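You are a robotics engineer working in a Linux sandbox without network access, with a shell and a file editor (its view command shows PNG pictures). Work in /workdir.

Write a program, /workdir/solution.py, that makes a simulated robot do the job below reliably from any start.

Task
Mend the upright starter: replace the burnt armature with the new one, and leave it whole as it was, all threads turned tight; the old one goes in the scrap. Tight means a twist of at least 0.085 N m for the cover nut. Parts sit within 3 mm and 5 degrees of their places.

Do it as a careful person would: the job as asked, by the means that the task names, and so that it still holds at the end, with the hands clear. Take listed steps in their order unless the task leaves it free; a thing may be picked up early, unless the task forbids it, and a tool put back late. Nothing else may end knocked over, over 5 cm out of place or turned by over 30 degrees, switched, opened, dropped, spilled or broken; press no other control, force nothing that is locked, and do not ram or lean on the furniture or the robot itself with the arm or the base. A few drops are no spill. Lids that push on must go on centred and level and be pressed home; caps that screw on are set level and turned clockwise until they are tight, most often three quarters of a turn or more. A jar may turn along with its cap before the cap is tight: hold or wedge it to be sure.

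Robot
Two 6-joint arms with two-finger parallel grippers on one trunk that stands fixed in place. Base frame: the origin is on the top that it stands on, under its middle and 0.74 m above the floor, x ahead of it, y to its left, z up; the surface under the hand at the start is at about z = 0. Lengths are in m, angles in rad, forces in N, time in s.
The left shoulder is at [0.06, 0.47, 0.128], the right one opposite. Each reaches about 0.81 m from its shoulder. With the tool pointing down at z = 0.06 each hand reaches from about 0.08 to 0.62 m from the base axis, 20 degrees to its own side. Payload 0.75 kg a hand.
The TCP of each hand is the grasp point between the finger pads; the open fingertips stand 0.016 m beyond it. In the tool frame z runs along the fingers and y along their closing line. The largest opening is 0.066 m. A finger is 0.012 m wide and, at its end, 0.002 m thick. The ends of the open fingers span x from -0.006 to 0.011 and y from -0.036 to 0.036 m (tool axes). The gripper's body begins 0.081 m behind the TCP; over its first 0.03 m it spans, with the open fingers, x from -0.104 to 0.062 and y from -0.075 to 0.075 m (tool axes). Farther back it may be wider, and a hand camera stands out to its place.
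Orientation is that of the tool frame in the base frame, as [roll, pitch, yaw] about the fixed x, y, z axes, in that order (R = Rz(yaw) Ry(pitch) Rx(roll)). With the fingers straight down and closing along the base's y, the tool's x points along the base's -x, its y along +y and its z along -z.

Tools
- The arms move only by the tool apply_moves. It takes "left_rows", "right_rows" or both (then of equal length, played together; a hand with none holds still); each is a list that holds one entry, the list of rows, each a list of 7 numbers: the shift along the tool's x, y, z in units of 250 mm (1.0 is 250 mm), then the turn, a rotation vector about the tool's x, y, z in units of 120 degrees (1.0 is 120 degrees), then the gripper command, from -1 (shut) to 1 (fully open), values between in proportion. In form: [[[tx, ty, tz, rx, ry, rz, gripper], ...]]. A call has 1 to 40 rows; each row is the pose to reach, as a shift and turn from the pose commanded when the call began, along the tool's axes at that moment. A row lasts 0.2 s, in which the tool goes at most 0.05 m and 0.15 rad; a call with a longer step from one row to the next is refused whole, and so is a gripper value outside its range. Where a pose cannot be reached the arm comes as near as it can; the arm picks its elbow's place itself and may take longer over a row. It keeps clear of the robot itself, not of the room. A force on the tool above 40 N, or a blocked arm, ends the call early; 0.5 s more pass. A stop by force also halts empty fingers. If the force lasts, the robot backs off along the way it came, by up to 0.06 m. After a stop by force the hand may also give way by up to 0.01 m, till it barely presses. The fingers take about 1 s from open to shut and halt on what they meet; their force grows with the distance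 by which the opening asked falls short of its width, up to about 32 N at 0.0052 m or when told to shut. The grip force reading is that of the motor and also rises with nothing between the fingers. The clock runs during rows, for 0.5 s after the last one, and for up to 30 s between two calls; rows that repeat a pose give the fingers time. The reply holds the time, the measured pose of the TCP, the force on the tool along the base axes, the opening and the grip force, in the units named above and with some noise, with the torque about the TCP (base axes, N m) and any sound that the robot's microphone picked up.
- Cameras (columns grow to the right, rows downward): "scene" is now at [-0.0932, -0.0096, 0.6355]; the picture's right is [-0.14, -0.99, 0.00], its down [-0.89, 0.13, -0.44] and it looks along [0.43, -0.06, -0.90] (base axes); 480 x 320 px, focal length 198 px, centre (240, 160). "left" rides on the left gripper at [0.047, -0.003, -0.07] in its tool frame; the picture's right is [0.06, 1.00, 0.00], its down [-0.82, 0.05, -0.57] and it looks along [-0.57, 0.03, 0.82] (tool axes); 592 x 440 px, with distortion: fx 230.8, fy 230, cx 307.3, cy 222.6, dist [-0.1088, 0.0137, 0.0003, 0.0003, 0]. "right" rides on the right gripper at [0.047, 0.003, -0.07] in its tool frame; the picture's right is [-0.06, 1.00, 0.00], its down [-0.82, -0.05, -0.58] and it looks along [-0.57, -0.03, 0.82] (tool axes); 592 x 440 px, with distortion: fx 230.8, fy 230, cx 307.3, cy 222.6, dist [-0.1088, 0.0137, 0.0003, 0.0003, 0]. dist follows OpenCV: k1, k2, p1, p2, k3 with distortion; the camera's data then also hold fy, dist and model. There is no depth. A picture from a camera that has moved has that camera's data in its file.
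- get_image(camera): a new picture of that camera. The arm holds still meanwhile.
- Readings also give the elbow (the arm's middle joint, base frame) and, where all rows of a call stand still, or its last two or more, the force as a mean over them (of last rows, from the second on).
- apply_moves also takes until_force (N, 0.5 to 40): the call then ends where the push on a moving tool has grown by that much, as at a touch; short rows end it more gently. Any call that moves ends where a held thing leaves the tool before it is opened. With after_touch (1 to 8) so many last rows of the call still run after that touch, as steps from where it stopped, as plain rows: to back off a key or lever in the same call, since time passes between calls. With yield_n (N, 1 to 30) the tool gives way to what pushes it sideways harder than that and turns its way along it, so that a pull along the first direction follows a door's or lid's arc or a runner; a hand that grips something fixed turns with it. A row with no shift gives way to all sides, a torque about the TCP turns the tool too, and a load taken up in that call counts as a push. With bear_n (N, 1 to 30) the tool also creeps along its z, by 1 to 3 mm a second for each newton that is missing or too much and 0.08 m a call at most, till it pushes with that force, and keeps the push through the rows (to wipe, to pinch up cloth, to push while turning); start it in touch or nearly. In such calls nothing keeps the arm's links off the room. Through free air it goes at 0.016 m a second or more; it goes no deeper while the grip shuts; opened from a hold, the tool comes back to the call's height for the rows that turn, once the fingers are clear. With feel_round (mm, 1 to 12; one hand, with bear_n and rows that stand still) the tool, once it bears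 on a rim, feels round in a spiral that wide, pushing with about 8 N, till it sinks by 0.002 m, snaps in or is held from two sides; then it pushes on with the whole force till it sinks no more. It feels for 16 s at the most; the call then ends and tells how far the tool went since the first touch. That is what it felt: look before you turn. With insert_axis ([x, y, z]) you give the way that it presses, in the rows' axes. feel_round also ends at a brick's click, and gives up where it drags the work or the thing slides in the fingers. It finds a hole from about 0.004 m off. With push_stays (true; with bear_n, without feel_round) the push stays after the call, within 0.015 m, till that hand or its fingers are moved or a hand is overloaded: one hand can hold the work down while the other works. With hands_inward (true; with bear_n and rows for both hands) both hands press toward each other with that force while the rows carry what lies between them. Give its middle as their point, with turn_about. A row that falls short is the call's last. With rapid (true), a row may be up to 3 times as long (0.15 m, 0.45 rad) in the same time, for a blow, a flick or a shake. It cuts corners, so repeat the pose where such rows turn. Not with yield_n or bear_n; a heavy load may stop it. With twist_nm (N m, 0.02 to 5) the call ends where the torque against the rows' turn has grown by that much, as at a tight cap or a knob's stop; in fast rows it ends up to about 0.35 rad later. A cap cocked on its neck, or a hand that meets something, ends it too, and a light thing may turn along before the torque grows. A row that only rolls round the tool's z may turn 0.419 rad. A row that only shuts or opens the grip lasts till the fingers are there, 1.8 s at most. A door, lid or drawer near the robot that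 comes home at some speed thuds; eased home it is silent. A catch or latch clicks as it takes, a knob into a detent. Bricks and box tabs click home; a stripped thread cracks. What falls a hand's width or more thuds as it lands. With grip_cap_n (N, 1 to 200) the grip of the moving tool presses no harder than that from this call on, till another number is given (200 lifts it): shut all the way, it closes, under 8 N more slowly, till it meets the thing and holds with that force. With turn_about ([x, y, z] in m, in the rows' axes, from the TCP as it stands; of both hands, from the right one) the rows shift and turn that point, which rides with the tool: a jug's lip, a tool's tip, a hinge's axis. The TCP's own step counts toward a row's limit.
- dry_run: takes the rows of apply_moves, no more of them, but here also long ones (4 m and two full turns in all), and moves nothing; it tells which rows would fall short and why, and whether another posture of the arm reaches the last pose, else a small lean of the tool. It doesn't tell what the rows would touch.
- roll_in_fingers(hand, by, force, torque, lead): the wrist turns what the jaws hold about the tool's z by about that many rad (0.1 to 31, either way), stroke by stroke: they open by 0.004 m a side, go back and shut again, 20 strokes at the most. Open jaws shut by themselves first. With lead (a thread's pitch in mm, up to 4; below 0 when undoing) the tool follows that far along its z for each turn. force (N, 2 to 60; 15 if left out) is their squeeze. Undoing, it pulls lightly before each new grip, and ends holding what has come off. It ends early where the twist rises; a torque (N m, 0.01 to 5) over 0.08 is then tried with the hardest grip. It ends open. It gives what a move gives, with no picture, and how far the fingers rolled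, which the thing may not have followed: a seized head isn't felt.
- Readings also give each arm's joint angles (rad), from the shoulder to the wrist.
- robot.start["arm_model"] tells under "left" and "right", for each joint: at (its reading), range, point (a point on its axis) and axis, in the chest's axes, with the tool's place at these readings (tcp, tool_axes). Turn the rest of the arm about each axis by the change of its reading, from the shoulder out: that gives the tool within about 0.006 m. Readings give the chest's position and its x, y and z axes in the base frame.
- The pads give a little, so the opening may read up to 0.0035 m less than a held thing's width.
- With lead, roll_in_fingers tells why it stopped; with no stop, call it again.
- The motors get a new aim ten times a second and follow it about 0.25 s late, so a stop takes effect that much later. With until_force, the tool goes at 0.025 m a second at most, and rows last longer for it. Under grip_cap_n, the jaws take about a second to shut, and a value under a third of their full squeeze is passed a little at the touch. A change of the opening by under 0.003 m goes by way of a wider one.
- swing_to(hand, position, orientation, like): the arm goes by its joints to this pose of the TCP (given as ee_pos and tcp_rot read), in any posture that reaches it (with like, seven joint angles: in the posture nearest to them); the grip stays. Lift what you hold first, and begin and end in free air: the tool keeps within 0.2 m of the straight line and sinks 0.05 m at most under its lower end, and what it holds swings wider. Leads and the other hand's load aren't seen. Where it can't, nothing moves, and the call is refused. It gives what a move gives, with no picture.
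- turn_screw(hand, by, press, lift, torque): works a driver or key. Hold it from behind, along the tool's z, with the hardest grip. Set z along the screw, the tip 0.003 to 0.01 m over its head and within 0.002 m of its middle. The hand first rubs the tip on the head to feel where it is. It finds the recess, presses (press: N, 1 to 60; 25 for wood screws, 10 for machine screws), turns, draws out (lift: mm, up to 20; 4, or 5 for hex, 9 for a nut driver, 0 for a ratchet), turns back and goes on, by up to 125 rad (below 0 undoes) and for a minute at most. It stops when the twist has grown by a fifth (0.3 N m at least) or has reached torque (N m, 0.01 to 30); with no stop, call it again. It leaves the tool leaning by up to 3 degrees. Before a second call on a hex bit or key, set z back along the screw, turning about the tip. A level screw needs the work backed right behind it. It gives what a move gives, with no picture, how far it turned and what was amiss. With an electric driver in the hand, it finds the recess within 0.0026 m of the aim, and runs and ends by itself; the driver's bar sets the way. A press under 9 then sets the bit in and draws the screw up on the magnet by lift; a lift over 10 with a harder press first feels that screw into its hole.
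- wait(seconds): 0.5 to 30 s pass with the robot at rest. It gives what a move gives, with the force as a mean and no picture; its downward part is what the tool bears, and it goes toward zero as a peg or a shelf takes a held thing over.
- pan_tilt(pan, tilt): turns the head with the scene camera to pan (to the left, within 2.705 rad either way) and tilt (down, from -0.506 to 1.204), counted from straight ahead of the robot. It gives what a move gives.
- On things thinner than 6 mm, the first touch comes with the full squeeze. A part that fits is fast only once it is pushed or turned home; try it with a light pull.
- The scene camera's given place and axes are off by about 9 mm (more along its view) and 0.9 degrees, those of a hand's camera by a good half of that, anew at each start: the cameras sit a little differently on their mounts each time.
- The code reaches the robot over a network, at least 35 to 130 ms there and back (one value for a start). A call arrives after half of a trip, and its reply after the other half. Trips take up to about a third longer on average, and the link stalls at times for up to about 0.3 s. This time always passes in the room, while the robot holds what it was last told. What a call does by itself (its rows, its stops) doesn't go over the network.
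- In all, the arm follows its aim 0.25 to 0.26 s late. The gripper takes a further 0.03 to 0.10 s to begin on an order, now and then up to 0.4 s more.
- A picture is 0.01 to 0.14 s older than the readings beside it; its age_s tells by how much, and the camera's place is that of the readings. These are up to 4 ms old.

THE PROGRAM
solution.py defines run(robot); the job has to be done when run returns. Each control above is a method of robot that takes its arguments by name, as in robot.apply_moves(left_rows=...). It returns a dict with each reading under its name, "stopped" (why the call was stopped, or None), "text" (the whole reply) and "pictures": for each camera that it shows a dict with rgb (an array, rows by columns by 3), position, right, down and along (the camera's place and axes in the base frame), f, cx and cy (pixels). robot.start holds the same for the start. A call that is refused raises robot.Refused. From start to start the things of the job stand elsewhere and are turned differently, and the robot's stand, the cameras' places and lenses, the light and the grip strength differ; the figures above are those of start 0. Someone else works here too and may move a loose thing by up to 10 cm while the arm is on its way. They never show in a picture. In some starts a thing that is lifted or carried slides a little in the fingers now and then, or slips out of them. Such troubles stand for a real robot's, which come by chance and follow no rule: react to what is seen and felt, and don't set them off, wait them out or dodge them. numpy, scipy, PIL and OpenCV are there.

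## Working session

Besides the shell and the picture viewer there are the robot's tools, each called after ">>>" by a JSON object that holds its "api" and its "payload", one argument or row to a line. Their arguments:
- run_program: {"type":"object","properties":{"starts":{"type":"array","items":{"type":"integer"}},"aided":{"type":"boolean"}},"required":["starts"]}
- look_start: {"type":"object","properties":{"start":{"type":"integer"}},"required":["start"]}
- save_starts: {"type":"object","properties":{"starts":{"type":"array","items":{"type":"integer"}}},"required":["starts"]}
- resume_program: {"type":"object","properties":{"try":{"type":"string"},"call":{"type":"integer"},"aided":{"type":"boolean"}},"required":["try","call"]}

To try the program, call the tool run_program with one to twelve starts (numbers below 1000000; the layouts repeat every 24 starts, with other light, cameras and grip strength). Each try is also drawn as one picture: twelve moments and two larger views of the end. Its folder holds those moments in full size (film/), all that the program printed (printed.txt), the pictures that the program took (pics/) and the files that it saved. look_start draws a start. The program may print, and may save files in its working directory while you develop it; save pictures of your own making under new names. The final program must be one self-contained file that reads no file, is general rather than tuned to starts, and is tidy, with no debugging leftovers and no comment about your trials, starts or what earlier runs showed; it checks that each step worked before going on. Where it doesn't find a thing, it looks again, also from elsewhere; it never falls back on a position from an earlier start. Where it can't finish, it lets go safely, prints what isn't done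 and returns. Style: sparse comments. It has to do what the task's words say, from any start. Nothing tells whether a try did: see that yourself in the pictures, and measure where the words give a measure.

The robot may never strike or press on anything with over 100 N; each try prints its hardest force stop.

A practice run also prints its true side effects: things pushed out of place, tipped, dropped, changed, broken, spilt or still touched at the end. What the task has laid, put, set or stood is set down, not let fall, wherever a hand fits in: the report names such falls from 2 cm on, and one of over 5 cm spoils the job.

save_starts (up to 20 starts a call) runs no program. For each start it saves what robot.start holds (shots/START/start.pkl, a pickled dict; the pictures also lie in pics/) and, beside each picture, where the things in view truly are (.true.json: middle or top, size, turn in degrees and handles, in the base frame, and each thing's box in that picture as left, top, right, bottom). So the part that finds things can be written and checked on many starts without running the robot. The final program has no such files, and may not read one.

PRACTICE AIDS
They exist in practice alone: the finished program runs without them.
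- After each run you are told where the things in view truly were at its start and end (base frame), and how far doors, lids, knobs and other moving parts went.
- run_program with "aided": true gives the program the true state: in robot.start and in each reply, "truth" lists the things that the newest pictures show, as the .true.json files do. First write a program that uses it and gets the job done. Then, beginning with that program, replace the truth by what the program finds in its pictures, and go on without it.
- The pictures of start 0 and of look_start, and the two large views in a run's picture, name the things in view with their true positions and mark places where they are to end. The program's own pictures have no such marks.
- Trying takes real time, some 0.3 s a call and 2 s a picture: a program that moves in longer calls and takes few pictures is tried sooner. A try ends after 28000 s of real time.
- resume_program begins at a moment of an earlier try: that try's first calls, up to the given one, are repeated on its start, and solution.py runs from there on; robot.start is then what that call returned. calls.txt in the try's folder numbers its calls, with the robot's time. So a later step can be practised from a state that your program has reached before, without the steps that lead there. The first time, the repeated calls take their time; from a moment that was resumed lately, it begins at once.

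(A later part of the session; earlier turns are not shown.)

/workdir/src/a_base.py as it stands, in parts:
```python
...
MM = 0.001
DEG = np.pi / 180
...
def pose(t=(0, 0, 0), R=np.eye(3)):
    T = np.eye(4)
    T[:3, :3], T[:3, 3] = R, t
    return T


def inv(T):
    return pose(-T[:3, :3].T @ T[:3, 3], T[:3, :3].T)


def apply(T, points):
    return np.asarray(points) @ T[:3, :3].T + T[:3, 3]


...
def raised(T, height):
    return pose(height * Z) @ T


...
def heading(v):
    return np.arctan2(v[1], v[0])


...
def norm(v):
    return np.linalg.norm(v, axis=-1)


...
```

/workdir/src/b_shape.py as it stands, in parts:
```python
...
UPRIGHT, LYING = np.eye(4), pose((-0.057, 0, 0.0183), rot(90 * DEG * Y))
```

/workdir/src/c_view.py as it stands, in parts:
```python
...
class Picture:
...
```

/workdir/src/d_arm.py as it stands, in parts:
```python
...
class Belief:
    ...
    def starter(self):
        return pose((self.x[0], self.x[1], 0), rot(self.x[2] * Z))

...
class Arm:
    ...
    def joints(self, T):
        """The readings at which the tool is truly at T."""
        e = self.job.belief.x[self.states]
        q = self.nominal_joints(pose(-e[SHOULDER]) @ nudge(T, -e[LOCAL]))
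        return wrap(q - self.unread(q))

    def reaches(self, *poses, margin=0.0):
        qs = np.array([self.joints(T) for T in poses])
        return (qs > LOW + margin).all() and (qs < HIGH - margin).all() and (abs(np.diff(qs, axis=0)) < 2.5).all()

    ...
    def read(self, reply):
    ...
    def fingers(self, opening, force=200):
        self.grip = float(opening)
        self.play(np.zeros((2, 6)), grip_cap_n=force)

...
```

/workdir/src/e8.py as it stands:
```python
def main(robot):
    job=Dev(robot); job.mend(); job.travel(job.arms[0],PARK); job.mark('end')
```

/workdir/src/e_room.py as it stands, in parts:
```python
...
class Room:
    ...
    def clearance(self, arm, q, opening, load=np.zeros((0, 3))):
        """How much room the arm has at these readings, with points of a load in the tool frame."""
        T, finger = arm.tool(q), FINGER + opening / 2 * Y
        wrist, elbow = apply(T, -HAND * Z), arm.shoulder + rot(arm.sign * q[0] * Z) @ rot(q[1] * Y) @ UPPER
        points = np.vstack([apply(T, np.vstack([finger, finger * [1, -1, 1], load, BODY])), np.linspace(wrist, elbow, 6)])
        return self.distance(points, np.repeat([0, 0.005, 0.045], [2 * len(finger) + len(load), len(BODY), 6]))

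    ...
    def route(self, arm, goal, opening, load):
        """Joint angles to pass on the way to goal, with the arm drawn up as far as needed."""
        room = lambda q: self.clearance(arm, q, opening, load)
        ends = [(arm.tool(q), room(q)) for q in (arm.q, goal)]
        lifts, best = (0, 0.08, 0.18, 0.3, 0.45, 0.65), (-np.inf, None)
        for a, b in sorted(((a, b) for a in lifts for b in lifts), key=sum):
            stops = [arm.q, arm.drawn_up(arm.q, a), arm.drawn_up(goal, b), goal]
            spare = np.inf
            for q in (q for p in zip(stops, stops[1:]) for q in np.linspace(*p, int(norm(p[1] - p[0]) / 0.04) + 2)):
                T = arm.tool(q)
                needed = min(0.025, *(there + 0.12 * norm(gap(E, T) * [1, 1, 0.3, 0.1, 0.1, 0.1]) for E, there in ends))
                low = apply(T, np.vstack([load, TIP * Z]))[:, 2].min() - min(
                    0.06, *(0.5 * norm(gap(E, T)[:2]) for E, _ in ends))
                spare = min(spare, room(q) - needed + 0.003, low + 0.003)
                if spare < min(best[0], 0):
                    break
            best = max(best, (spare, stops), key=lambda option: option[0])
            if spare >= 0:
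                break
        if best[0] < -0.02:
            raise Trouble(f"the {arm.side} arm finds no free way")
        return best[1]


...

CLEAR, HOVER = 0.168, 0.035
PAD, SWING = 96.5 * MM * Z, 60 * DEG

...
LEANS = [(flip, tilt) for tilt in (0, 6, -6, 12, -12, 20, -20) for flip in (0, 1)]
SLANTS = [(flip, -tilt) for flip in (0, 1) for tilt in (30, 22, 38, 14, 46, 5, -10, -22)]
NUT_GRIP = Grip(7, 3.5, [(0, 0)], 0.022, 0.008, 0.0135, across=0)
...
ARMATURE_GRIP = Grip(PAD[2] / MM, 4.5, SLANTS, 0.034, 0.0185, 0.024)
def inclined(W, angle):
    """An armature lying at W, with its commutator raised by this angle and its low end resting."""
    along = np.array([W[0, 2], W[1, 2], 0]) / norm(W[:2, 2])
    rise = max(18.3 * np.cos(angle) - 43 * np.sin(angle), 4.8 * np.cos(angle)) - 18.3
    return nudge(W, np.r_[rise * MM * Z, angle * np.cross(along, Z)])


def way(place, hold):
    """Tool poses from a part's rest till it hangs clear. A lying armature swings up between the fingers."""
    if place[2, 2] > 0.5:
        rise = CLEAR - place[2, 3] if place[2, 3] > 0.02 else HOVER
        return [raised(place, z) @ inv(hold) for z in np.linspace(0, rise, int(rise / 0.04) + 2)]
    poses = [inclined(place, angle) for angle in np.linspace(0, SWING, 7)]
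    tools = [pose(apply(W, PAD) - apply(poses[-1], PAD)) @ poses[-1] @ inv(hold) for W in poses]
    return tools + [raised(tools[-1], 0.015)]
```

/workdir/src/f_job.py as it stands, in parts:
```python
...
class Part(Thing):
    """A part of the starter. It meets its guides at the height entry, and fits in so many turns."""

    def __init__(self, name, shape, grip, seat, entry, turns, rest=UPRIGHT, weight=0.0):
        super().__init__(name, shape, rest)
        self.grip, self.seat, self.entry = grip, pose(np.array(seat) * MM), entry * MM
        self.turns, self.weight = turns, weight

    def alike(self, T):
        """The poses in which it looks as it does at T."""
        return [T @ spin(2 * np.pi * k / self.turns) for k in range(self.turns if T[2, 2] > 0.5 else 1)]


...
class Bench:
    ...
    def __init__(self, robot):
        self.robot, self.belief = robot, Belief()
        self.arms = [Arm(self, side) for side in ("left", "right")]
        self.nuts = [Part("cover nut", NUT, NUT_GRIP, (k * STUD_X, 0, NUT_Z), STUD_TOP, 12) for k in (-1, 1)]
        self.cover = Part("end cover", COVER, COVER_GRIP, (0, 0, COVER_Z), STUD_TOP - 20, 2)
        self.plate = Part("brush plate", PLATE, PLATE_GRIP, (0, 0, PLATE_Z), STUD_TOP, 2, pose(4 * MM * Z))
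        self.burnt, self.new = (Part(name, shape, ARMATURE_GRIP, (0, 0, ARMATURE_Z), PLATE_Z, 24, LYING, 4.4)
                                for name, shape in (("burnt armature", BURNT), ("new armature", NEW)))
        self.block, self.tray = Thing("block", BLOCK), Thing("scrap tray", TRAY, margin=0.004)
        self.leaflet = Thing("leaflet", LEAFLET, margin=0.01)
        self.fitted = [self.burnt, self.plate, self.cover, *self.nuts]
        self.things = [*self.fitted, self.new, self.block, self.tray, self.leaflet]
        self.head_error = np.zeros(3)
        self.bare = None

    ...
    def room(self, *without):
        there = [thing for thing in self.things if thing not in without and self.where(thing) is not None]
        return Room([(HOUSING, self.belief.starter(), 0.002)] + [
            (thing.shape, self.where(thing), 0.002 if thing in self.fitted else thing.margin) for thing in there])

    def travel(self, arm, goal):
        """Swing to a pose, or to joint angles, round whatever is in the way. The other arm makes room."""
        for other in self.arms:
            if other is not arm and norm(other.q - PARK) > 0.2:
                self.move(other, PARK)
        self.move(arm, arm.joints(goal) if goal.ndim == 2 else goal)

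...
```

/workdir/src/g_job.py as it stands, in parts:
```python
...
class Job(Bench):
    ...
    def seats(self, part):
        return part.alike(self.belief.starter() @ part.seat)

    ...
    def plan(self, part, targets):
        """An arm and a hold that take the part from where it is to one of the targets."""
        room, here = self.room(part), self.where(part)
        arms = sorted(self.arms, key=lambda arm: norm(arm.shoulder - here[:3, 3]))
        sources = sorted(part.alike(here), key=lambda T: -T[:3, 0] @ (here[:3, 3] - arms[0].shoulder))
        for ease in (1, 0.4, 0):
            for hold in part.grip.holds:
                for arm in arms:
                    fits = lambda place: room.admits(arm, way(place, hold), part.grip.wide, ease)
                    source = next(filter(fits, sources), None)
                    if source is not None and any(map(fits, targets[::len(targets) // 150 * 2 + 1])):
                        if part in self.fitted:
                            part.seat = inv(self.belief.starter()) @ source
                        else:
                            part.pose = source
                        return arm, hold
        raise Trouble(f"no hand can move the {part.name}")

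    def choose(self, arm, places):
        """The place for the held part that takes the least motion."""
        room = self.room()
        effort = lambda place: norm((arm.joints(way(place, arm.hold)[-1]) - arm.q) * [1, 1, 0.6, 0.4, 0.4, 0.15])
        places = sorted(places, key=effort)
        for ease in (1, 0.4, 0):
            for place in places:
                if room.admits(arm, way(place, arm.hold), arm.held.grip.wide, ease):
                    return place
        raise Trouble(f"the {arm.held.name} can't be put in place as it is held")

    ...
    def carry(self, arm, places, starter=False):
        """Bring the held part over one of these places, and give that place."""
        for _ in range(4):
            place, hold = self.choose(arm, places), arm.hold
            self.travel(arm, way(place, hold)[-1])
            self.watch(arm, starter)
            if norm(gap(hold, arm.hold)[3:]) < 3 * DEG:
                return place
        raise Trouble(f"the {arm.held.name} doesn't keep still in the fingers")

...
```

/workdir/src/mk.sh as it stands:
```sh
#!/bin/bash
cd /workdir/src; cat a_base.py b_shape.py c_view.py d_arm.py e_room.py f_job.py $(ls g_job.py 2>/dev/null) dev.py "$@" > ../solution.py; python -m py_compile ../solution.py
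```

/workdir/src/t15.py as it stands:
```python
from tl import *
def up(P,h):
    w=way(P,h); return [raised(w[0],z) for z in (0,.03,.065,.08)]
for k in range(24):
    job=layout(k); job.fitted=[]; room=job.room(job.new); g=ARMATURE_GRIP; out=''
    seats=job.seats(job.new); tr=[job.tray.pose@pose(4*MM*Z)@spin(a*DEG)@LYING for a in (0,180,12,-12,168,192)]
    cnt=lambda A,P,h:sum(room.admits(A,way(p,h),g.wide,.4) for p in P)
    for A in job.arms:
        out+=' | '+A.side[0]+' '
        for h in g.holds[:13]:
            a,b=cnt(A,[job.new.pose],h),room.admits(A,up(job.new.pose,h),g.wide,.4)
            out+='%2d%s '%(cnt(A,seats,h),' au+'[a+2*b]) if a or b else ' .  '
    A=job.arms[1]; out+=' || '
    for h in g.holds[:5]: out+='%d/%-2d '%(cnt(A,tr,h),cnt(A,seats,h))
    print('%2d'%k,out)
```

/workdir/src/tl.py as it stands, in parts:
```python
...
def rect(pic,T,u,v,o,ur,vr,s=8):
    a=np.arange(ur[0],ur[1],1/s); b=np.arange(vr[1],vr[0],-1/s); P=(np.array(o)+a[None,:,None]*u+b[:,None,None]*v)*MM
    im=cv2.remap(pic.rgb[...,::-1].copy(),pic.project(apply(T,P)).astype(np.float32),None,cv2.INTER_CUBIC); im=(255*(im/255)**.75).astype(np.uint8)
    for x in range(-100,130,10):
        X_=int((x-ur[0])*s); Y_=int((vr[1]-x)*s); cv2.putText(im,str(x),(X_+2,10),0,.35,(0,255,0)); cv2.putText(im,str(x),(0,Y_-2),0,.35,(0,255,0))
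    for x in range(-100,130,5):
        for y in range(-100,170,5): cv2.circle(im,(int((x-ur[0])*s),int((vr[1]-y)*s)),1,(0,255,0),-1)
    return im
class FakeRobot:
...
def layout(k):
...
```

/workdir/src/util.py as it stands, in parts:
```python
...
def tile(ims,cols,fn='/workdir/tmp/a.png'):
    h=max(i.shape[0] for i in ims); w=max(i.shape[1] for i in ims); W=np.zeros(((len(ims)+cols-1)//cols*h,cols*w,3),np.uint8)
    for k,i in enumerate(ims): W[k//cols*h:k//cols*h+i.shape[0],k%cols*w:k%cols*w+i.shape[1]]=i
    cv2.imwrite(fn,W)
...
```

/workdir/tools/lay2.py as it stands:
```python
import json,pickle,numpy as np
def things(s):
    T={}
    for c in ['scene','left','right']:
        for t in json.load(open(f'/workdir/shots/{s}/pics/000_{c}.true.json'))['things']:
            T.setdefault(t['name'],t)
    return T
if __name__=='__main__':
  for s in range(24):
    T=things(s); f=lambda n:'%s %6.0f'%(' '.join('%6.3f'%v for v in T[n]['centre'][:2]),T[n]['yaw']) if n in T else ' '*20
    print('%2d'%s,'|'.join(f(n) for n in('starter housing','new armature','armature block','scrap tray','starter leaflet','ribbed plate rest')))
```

```bash
cd /workdir/src; python - <<'E'
s=open('e_room.py').read()
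a=s.index("def way(")
s=s[:a]
s=s.replace("CLEAR, HOVER = 0.168, 0.035\n","HOVER = 0.035\n").replace("(30, 22, 38, 14, 46, 5, -10, -22)","(30, 22, 38, 14, 46, 5, 54, 62)")
s=s.replace("int(norm(p[1] - p[0]) / 0.04) + 2","int(norm(p[1] - p[0]) / 0.025) + 2")
open('e_room.py','w').write(s)
s=open('f_job.py').read()
s=s.replace('''    """A part of the starter. It meets its guides at the height entry, and fits in so many turns."""

    def __init__(self, name, shape, grip, seat, entry, turns, rest=UPRIGHT, weight=0.0):
        super().__init__(name, shape, rest)
        self.grip, self.seat, self.entry = grip, pose(np.array(seat) * MM), entry * MM
        self.turns, self.weight = turns, weight
''','''    """A part of the starter: it meets its guides at the height entry, and is free of the starter at clear."""

    def __init__(self, name, shape, grip, seat, entry, clear, turns, rest=UPRIGHT, weight=0.0):
        super().__init__(name, shape, rest)
        self.grip, self.seat, self.entry, self.clear = grip, pose(np.array(seat) * MM), entry * MM, clear * MM
        self.turns, self.weight = turns, weight

    def way(self, place, hold):
        """Tool poses from its rest at place till it hangs clear. An armature swings up between the fingers."""
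        if place[2, 2] > 0.5:
            rise = self.clear - place[2, 3] if place[2, 3] > 0.02 else HOVER
            return [raised(place, z) @ inv(hold) for z in np.linspace(0, rise, int(rise / 0.04) + 2)]
        poses = [inclined(place, angle) for angle in np.linspace(0, SWING, 7)]
        tools = [pose(apply(W, PAD) - apply(poses[-1], PAD)) @ poses[-1] @ inv(hold) for W in poses]
        return tools + [raised(tools[-1], 0.015)]
''')
s=s.replace("STUD_TOP, 12)","STUD_TOP, 166, 12)").replace("STUD_TOP - 20, 2)","STUD_TOP - 20, 165, 2)").replace("STUD_TOP, 2, pose","STUD_TOP, 168, 2, pose").replace("PLATE_Z, 24, LYING","PLATE_Z, 125, 24, LYING")
open('f_job.py','w').write(s)
s=open('g_job.py').read()
s=s.replace("way(","part.way(").replace("CLEAR","part.clear")
s=s.replace('''        room = self.room()
        effort''','''        room, part = self.room(), arm.held
        effort''').replace("arm.held.grip.wide, ease)","part.grip.wide, ease)").replace('''f"the {arm.held.name} can't''','''f"the {part.name} can't''')
s=s.replace('''        for _ in range(4):
            place, hold = self.choose(arm, places), arm.hold
            self.travel(arm, part.way''','''        for _ in range(4):
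            place, hold = self.choose(arm, places), arm.hold
            self.travel(arm, arm.held.way''')
open('g_job.py','w').write(s)
s=open('t15.py').read().replace("way(","job.new.way(").replace("g.holds[:13]","g.holds")
open('t15.py','w').write(s)
E
./mk.sh e8.py; python t15.py
```

```text
 0  | l  3+  4+  .   9a  .   .   .   .   2+  5+  .   7a  .   .   .   .   | r  1u  0u  .   0+  .   0+  .   .   .   0u  .   0+  .   0+  .   .   || 6/1  6/0  6/2  6/0  6/3  
 1  | l  3+  3a  3+  .   3u  .   2u  .   2u  .   2u  .   .   .   .   .   | r  3+  3+  3+  3+  4u  0+  4u  .   3u  3u  4u  4+  .   0+  .   .   || 6/3  6/3  6/3  6/3  6/4  
 2  | l  3+  3+  3+  5+  4u  2+  4u  .   3+  3+  4+  4+  4u  2+  4u  .   | r  3+  3+  3+  5+  4+  0+  3+  4+  2+  2+  3+  2+  3+  0+  3+  4+  || 6/3  6/3  6/3  4/5  6/4  
 3  | l  3u  3u  .   5+  .   5+  .   .   .   3u  .   4+  .   4+  .   .   | r  3+  3+  3+  0+  4+  0+  4+  .   .   .   .   .   .   .   .   .   || 5/3  4/3  5/3  3/0  5/4  
 4  | l  3+  3+  3+  3+  4+  0+  3u  6u  3+  3+  4+  2+  4+  0+  3u  6u  | r  3+  3+  3+  5a  4+  .   4+  6+  .   .   .   .   .   .   .   .   || 6/3  6/3  6/3  6/5  6/4  
 5  | l  .   .   .   .   .  15u  .   .   .   .   .   .   .   9u  .   .   | r  3+  3+  3+  5+  2+ 15+  2+  3+  2+  2+  2+  4+  2+  4+  2+  3+  || 6/3  6/3  6/3  6/5  6/2  
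 6  | l  .   .   .   .   .   .   .   .   .   .   .   .   .   .   .   .   | r  .   .   .   .   .   .   .   .   .   .   .   .   .   .   .   .   || 6/3  6/0  6/3  4/0  6/3  
 7  | l  3+  3+  3+  3+  4+  0+  3+  4+  2+  2+  3+  2+  4+  0+  3+  4+  | r  .   .   3a  .   4+  .   4+  6+  .   .   4a  .   4+  .   4+  6+  || 6/3  6/3  6/3  6/3  6/4  
 8  | l  6+  6a  5+  .   6+  .   4+  5+  6+  6a  6+  .   5+  .   4+  5u  | r  2+  0+  3+  0+  2+  0+  1+  2+  3+  1+  3+  0+  2+  0+  1+  2u  || 6/2  6/0  6/3  6/0  6/2  
 9  | l  3+  .   3+  .   3+  .   2+  5+  2+  2+  3+  4+  3+  9+  .   .   | r  .   .   .   .   .   .   .   .   .   .   .   3u  .   5+  .   .   || 6/3  6/3  6/3  6/5  6/3  
10  | l  .   .   .   .   .   .   .   4+  .   .   .   .   .   .   2a  4+  | r  3+  3+  3+  4+  3+  .   3+  4+  3+  3+  3+  4+  3+  1+  3+  4+  || 6/3  6/3  6/3  6/4  6/3  
11  | l  .   .   .   .   .   .   .   6+  .   .   4+  .   4+  .   4+  6u  | r  .   .   .   .   .   .   .   4+  .   .   3+  .   4+  .   3+  4u  || 6/3  5/1  6/3  4/0  6/4  
12  | l  .   .   .   .   4+  .   4+  6+  .   .   .   .   .   .   .   .   | r  3+  3+  3+  0+  3+  0+  1u  1u  2+  2+  2+  0+  3+  0+  1u  1u  || 6/3  6/3  6/3  6/0  6/3  
13  | l  3u  .   .   .   .   .   .   .   3u  .   .   .   .   .   .   .   | r  0+  .   2+  .   3+  .   3+  5+  1+  .   2+  .   3+  .   3+  5+  || 6/0  6/0  6/2  6/0  6/3  
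14  | l  .   .   .   .   .   .   .   .   .   .   .   .   .   .   .   .   | r  3+  2+  3+  2+  4+  0+  4+  5+  3+  2+  4+  3+  4+  0+  4+  5+  || 6/3  6/2  6/3  6/2  6/4  
15  | l  5+  6+  5+ 10+  6+ 16+  5+  6+  5+  6+  6+  7+  6+ 10+  5+  6+  | r  .   .   3+  .   3+  .   2+  3+  .   .   2+  .   2+  .   2+  3+  || 5/2  5/0  6/3  5/0  6/3  
16  | l  .   .   .   9u  .  15+  .   .   .   .   .   6u  .   9+  .   .   | r  3+  3+  3+  5+  2+  0a  2+  2+  2+  2+  2+  2+  2+  2a  2+  2+  || 6/3  6/3  6/3  6/5  6/2  
17  | l  .   .   .   .   .   .   .   .   .   .   .   .   .   .   .   .   | r  .   .   .   .   .   .   .   5+  .   .   .   .   .   .   .   5+  || 6/3  6/3  6/3  6/5  6/2  
18  | l  .   .   .   .   4+  .   3+  5+  .   .   .   .   .   .   .   .   | r  2+  0+  3+  0+  3+  0+  2+  1+  1+  0+  2+  0+  2+  0+  2+  2+  || 5/2  4/0  4/3  3/0  4/3  
19  | l  4+  .   3u  .   4u  .   .   .   3+  5+  4u  7+  .  10+  .   .   | r  2+  .   1+  .   1+  .   1+  2+  .   .   0+  .   0+  .   1+  .   || 6/2  6/3  6/1  6/0  6/1  
20  | l  .   .   .   .   .   .   .   6+  .   .   .   .   .   .   6a  .   | r  .   .   .   .   .   0u  .   .   0+  0+  2+  0+  2+  0+  2+  .   || 6/0  6/0  6/1  6/0  6/2  
21  | l  .   .   .   .   .   .   .   .   .   .   .   .   .   .   .   .   | r  .   .   .   .   3+  .   2+  2+  0+  0+  1+  .   2+  .   2+  2+  || 6/0  6/0  6/2  6/0  6/3  
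22  | l  6u  6+  6u 10+  .  15+  .   .   6u  6+  4u  7+  .  10+  .   .   | r  0+  0a  0+  .   1+  .   1+  3+  1+  0a  1+  .   1+  .   1+  3+  || 6/0  6/0  6/0  6/0  6/1  
23  | l  5+  6a  4u  .   4u  .   .   .   .   6u  .   .   .   .   .   .   | r  3+  0+  3u  0+  3u  0+  .   .   .   0u  .   0u  .   0+  .   .   || 6/3  6/0  6/3  6/0  6/3  
```

```bash
cd /workdir/src; cat > t16.py <<'E'
from tl import *
job=layout(5); job.fitted=[]; room=job.room(job.new); g=ARMATURE_GRIP; A=job.arms[1]
for hi in (0,3):
  h=g.holds[hi]
  for i,P in enumerate(job.seats(job.new)):
    w=job.new.way(P,h); print(hi,i*15,[A.reaches(T,margin=.058) for T in w],np.array([room.clearance(A,A.joints(T),g.wide) for T in w])*1e3,A.joints(w[0])[2:],A.joints(w[-1])[2:])
for k in (6,17):
  job=layout(k); job.fitted=[]; room=job.room(job.new); print(k,job.new.pose[:3,3],job.leaflet.pose[:3,3],heading(job.leaflet.pose[:3,0])/DEG)
  for A in job.arms:
   for hi in (0,4,7,8,12,15):
    w=job.new.way(job.new.pose,g.holds[hi])[::3]; print(A.side,hi,[int(A.reaches(T,margin=.058)) for T in w],np.array([room.clearance(A,A.joints(T),g.wide) for T in w])*1e3,A.joints(w[0])[2:],A.joints(w[-1])[2:])
E
python t16.py | sed 's/np.True_/1/g; s/np.False_/0/g'
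```

```text
0 0 [0, 0, 0, 0] [-3.85  6.8   7.86 30.  ] [ 0.19 -0.16  2.37  2.83] [ 0.19 -0.19  2.51  2.8 ]
0 15 [0, 0, 0, 0] [-1.47 14.34 11.87 30.  ] [ 0.19 -0.3   2.33  2.55] [ 0.19 -0.35  2.47  2.48]
0 30 [0, 0, 0, 0] [-0.25 10.94 17.05 30.  ] [ 0.4  -0.38  2.17  2.33] [ 0.19 -0.47  2.39  2.19]
0 45 [1, 1, 0, 0] [ 0.37  6.42 22.37 23.91] [ 0.72 -0.43  1.94  2.16] [ 0.19 -0.55  2.3   1.93]
0 60 [1, 1, 1, 0] [-2.04  4.28  9.85 10.14] [ 0.95 -0.48  1.74  1.99] [ 0.43 -0.55  2.1   1.77]
0 75 [1, 1, 1, 1] [-1.47  1.78  1.78  1.78] [ 1.14 -0.51  1.55  1.81] [ 0.79 -0.54  1.84  1.64]
0 90 [1, 1, 1, 1] [-0.57  0.97  0.97  0.97] [ 1.31 -0.54  1.37  1.62] [ 1.01 -0.53  1.64  1.46]
0 105 [1, 1, 1, 1] [-1.48  4.54  4.54  4.54] [ 1.45 -0.54  1.18  1.41] [ 1.18 -0.5   1.45  1.26]
0 120 [1, 1, 1, 1] [-2.03  4.27  8.72  8.72] [ 1.57 -0.5   1.01  1.16] [ 1.32 -0.44  1.28  1.01]
0 135 [1, 1, 1, 1] [ 0.36  6.41 23.24 30.  ] [ 1.66 -0.41  0.85  0.85] [ 1.41 -0.34  1.14  0.72]
0 150 [1, 1, 1, 1] [-0.24  8.79 23.54 30.  ] [ 1.72 -0.24  0.74  0.46] [ 1.47 -0.18  1.04  0.37]
0 165 [1, 1, 1, 1] [ 1.57 12.62 26.7  30.  ] [ 1.73  0.01  0.69 -0.01] [ 1.49  0.    1.   -0.01]
0 180 [1, 1, 1, 1] [ 1.57 18.44 28.74 30.  ] [ 1.71  0.25  0.74 -0.48] [ 1.47  0.19  1.04 -0.39]
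0 195 [1, 1, 1, 1] [ 1.57 12.62 26.71 30.  ] [ 1.66  0.42  0.86 -0.87] [ 1.41  0.34  1.14 -0.73]
0 210 [1, 1, 1, 1] [-0.24  8.79 23.54 30.  ] [ 1.57  0.51  1.01 -1.17] [ 1.31  0.44  1.29 -1.02]
0 225 [1, 1, 1, 1] [ 0.36  6.41 23.24 30.  ] [ 1.45  0.54  1.19 -1.42] [ 1.18  0.5   1.46 -1.27]
0 240 [1, 1, 1, 1] [-2.03  4.27 23.24 30.  ] [ 1.3   0.54  1.37 -1.63] [ 1.    0.53  1.64 -1.47]
0 255 [1, 1, 1, 1] [-1.48  4.88 23.24 30.  ] [ 1.13  0.51  1.56 -1.82] [ 0.78  0.54  1.85 -1.65]
0 270 [1, 1, 1, 0] [-0.57  7.26 23.24 30.  ] [ 0.94  0.48  1.75 -1.99] [ 0.4   0.56  2.12 -1.77]
0 285 [1, 0, 0, 0] [-1.47  4.89 22.03 30.  ] [ 0.71  0.43  1.94 -2.17] [ 0.19  0.55  2.31 -1.94]
0 300 [0, 0, 0, 0] [-2.03  2.57 15.36 30.  ] [ 0.37  0.38  2.18 -2.33] [ 0.19  0.47  2.4  -2.2 ]
0 315 [0, 0, 0, 0] [-1.61 -3.51 10.61 30.  ] [ 0.19  0.29  2.33 -2.56] [ 0.19  0.34  2.47 -2.49]
0 330 [0, 0, 0, 0] [-3.92  1.09  7.78 30.  ] [ 0.19  0.15  2.38 -2.85] [ 0.19  0.18  2.51 -2.81]
0 345 [0, 0, 0, 0] [-2.98  3.58  6.86 30.  ] [ 0.19 -0.    2.39  3.14] [ 0.19 -0.    2.53  3.13]
3 0 [1, 1, 0, 0] [ 2.5  22.03 28.53 30.  ] [ 0.77 -0.06  1.87  2.89] [ 0.19 -0.08  2.31  2.85]
3 15 [1, 1, 0, 0] [ 2.5  17.22 26.19 30.  ] [ 0.82 -0.12  1.83  2.64] [ 0.19 -0.15  2.29  2.57]
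3 30 [1, 1, 1, 0] [ 2.5  12.61 24.16 30.  ] [ 0.89 -0.17  1.77  2.4 ] [ 0.19 -0.21  2.26  2.3 ]
3 45 [1, 1, 1, 0] [-0.14  8.74 24.16 30.  ] [ 0.97 -0.2   1.69  2.16] [ 0.39 -0.24  2.12  2.06]
3 60 [1, 1, 1, 1] [-2.77  5.23 24.16 30.  ] [ 1.05 -0.23  1.6   1.92] [ 0.6  -0.25  1.97  1.83]
3 75 [1, 1, 1, 1] [-2.75  5.06 24.16 30.  ] [ 1.14 -0.25  1.5   1.68] [ 0.75 -0.25  1.84  1.59]
3 90 [1, 1, 1, 1] [-0.85  7.02 24.16 30.  ] [ 1.22 -0.25  1.41  1.43] [ 0.86 -0.25  1.73  1.35]
3 105 [1, 1, 1, 1] [-2.75  5.05 24.16 30.  ] [ 1.29 -0.23  1.32  1.17] [ 0.96 -0.22  1.64  1.1 ]
3 120 [1, 1, 1, 1] [-2.78  5.23 24.16 30.  ] [ 1.35 -0.19  1.24  0.9 ] [ 1.03 -0.18  1.55  0.84]
3 135 [1, 1, 1, 1] [-0.14  8.73 24.16 30.  ] [ 1.4  -0.14  1.18  0.61] [ 1.09 -0.13  1.49  0.57]
3 150 [1, 1, 1, 1] [ 2.49 12.61 24.16 30.  ] [ 1.42 -0.07  1.14  0.31] [ 1.12 -0.07  1.45  0.28]
3 165 [1, 1, 1, 1] [ 2.49 17.22 26.18 30.  ] [ 1.43  0.    1.12 -0.01] [ 1.13  0.    1.44 -0.01]
3 180 [1, 1, 1, 1] [ 2.49 22.03 28.88 30.  ] [ 1.42  0.08  1.14 -0.32] [ 1.12  0.07  1.45 -0.3 ]
3 195 [1, 1, 1, 1] [ 2.49 17.22 26.18 30.  ] [ 1.39  0.15  1.18 -0.62] [ 1.09  0.13  1.49 -0.58]
3 210 [1, 1, 1, 1] [ 2.49 12.61 24.16 30.  ] [ 1.35  0.2   1.24 -0.91] [ 1.03  0.19  1.56 -0.85]
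3 225 [1, 1, 1, 1] [-0.14  8.73 24.16 30.  ] [ 1.29  0.23  1.32 -1.19] [ 0.96  0.22  1.64 -1.11]
3 240 [1, 1, 1, 1] [-2.78  5.23 24.16 30.  ] [ 1.22  0.25  1.41 -1.44] [ 0.86  0.25  1.74 -1.36]
3 255 [1, 1, 1, 1] [-2.75  5.05 24.16 30.  ] [ 1.14  0.24  1.51 -1.69] [ 0.74  0.25  1.85 -1.6 ]
3 270 [1, 1, 1, 1] [-0.85  7.02 24.16 30.  ] [ 1.05  0.23  1.6  -1.93] [ 0.6   0.25  1.97 -1.84]
3 285 [1, 1, 1, 0] [-2.75  5.05 24.16 30.  ] [ 0.96  0.2   1.69 -2.17] [ 0.38  0.24  2.13 -2.07]
3 300 [1, 1, 1, 0] [-2.77  5.23 24.16 30.  ] [ 0.88  0.16  1.77 -2.41] [ 0.19  0.21  2.26 -2.31]
3 315 [1, 1, 0, 0] [-0.14  8.74 24.16 30.  ] [ 0.82  0.12  1.83 -2.65] [ 0.19  0.15  2.29 -2.58]
3 330 [1, 1, 0, 0] [ 2.5  12.61 23.93 30.  ] [ 0.77  0.06  1.87 -2.9 ] [ 0.19  0.08  2.31 -2.86]
3 345 [0, 0, 0, 0] [ 2.5  17.22 25.94 30.  ] [ 0.76 -0.    1.89  3.14] [ 0.19 -0.    2.32  3.14]
6 [ 0.41 -0.14  0.02] [ 0.46 -0.14  0.  ] 3.0000000000000058
left 0 [0, 0, 0] [-10.5    1.43  -1.95] [ 0.19 -0.    1.72  2.04] [ 0.19 -0.    1.81  2.11]
left 4 [0, 0, 0] [-13.16  -7.17  -4.25] [ 0.19 -0.25  1.85  2.07] [ 0.19 -0.25  1.95  2.1 ]
left 7 [0, 0, 0] [-19.05 -20.08 -15.74] [ 0.19 -0.49  1.97  2.06] [ 0.19 -0.5   2.07  2.07]
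left 8 [0, 0, 0] [-12.94   0.2   -3.99] [ 0.19  0.    1.72 -1.09] [ 0.19  0.    1.81 -1.03]
left 12 [0, 0, 0] [-15.17  -6.34  -3.42] [ 0.19 -0.25  1.85 -1.07] [ 0.19 -0.25  1.94 -1.03]
left 15 [0, 0, 0] [-15.6  -18.5  -16.29] [ 0.19 -0.49  1.97 -1.07] [ 0.19 -0.49  2.07 -1.07]
right 0 [1, 1, 1] [-28.86  -7.88  22.55] [ 0.76  0.    1.46 -0.31] [ 1.03  0.    1.46 -0.33]
right 4 [1, 1, 1] [-15.87   5.12  30.  ] [ 1.23  0.11  0.96 -0.39] [ 1.4   0.12  1.03 -0.42]
right 7 [1, 1, 1] [-15.28   5.7   30.  ] [ 1.55  0.39  0.54 -0.66] [ 1.69  0.37  0.65 -0.66]
right 8 [1, 1, 1] [-25.92  -4.94  25.49] [ 0.83 -0.    1.43  2.83] [ 1.08 -0.    1.44  2.8 ]
right 12 [1, 1, 1] [-15.92   5.06  30.  ] [1.27 0.12 0.94 2.74] [1.43 0.12 1.02 2.71]
right 15 [1, 1, 1] [-15.3    5.68  30.  ] [1.58 0.41 0.53 2.46] [1.72 0.38 0.63 2.46]
17 [ 0.37 -0.2   0.02] [0.47 0.   0.  ] -11.190687525995843
left 0 [0, 0, 0] [-20.27  -4.94  -8.74] [ 0.19 -0.    1.72  2.05] [ 0.19 -0.    1.8   2.11]
left 4 [0, 0, 0] [-23.12 -19.14 -22.92] [ 0.19 -0.25  1.84  2.08] [ 0.19 -0.25  1.94  2.11]
left 7 [0, 0, 0] [-25.59 -21.43 -24.05] [ 0.19 -0.49  1.97  2.07] [ 0.19 -0.49  2.06  2.07]
left 8 [0, 0, 0] [-20.67  -4.48  -8.13] [ 0.19  0.    1.72 -1.08] [ 0.19  0.    1.8  -1.02]
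left 12 [0, 0, 0] [-22.99 -20.39 -24.7 ] [ 0.19 -0.25  1.84 -1.06] [ 0.19 -0.24  1.94 -1.02]
left 15 [0, 0, 0] [-26.93 -26.09 -25.68] [ 0.19 -0.49  1.97 -1.07] [ 0.19 -0.49  2.06 -1.06]
right 0 [1, 1, 1] [-12.23   7.06  30.  ] [ 1.33  0.    1.2  -0.25] [ 1.48  0.    1.28 -0.28]
right 4 [1, 1, 1] [-1.4 17.9 30. ] [ 1.64  0.11  0.78 -0.36] [ 1.75  0.11  0.9  -0.38]
right 7 [1, 1, 1] [ 1.04 20.34 30.  ] [ 1.89  0.46  0.39 -0.71] [ 2.    0.38  0.54 -0.65]
right 8 [1, 1, 1] [-10.18   9.12  30.  ] [ 1.37 -0.    1.18  2.88] [ 1.51 -0.    1.27  2.86]
right 12 [1, 1, 1] [-0.27 19.03 30.  ] [1.67 0.11 0.77 2.78] [1.79 0.11 0.89 2.75]
right 15 [1, 1, 1] [ 1.04 20.34 30.  ] [1.92 0.49 0.37 2.4 ] [2.03 0.4  0.52 2.47]
```

```bash
cd /workdir/src; cat > t16.py <<'E'
from tl import *
ims=[]
for k in (6,17,20):
    job=layout(k); T=things(k); print(k,{n:(T[n]['centre'],T[n]['yaw']) for n in T if 'leaf' in n or 'new' in n})
    s=job.robot.start
    for c in ('scene','right'):
        p=Picture(s['pictures'][c]); w=rect(p,np.eye(4),X,Y,(0,0,0),(250,550),(-280,60),1.6) if k!=20 else rect(p,np.eye(4),X,Y,(0,0,0),(50,350),(-200,140),1.6); ims.append(w)
tile(ims[:4],4)
E
python t16.py
```

```text
6 {'new armature': ([0.436, -0.093, 0.018], 154.0), 'starter leaflet': ([0.56, -0.133, 0.133], -87.0)}
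17 {'new armature': ([0.396, -0.156, 0.018], 149.0)}
20 {'new armature': ([0.311, -0.093, 0.018], -28.0), 'starter leaflet': ([0.551, 0.038, 0.133], -99.0)}
```

View /workdir/tmp/a.png

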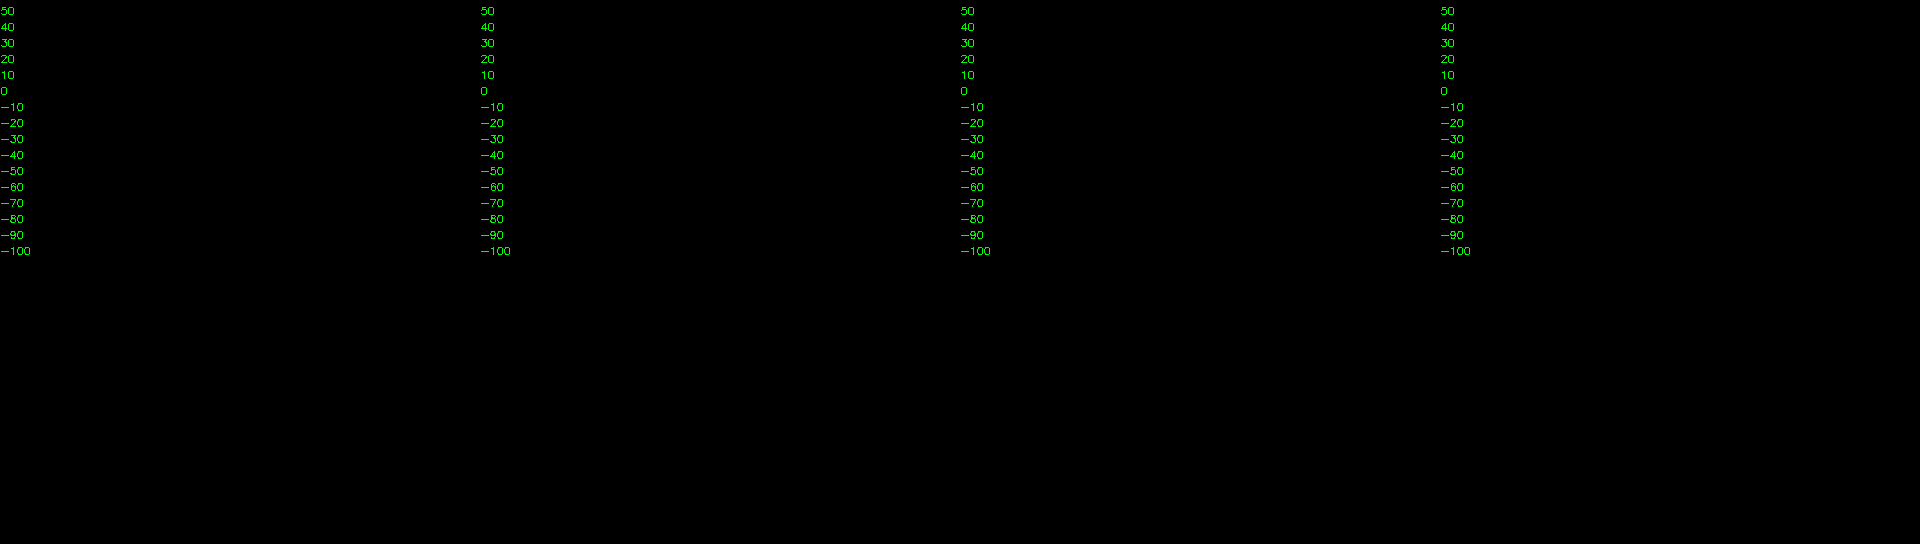

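```bash
cd /workdir/src; cat > t16.py <<'E'
from tl import *
ims=[]
for k in (6,17):
    s=FakeRobot(k).start
    ims.append(cv2.resize(s['pictures']['scene']['rgb'][40:200,180:400,::-1],None,fx=2.7,fy=2.7,interpolation=cv2.INTER_CUBIC))
    ims.append(s['pictures']['right']['rgb'][::-1,::-1,::-1])
tile(ims,2)
E
python t16.py
```

```text
(no output)
```

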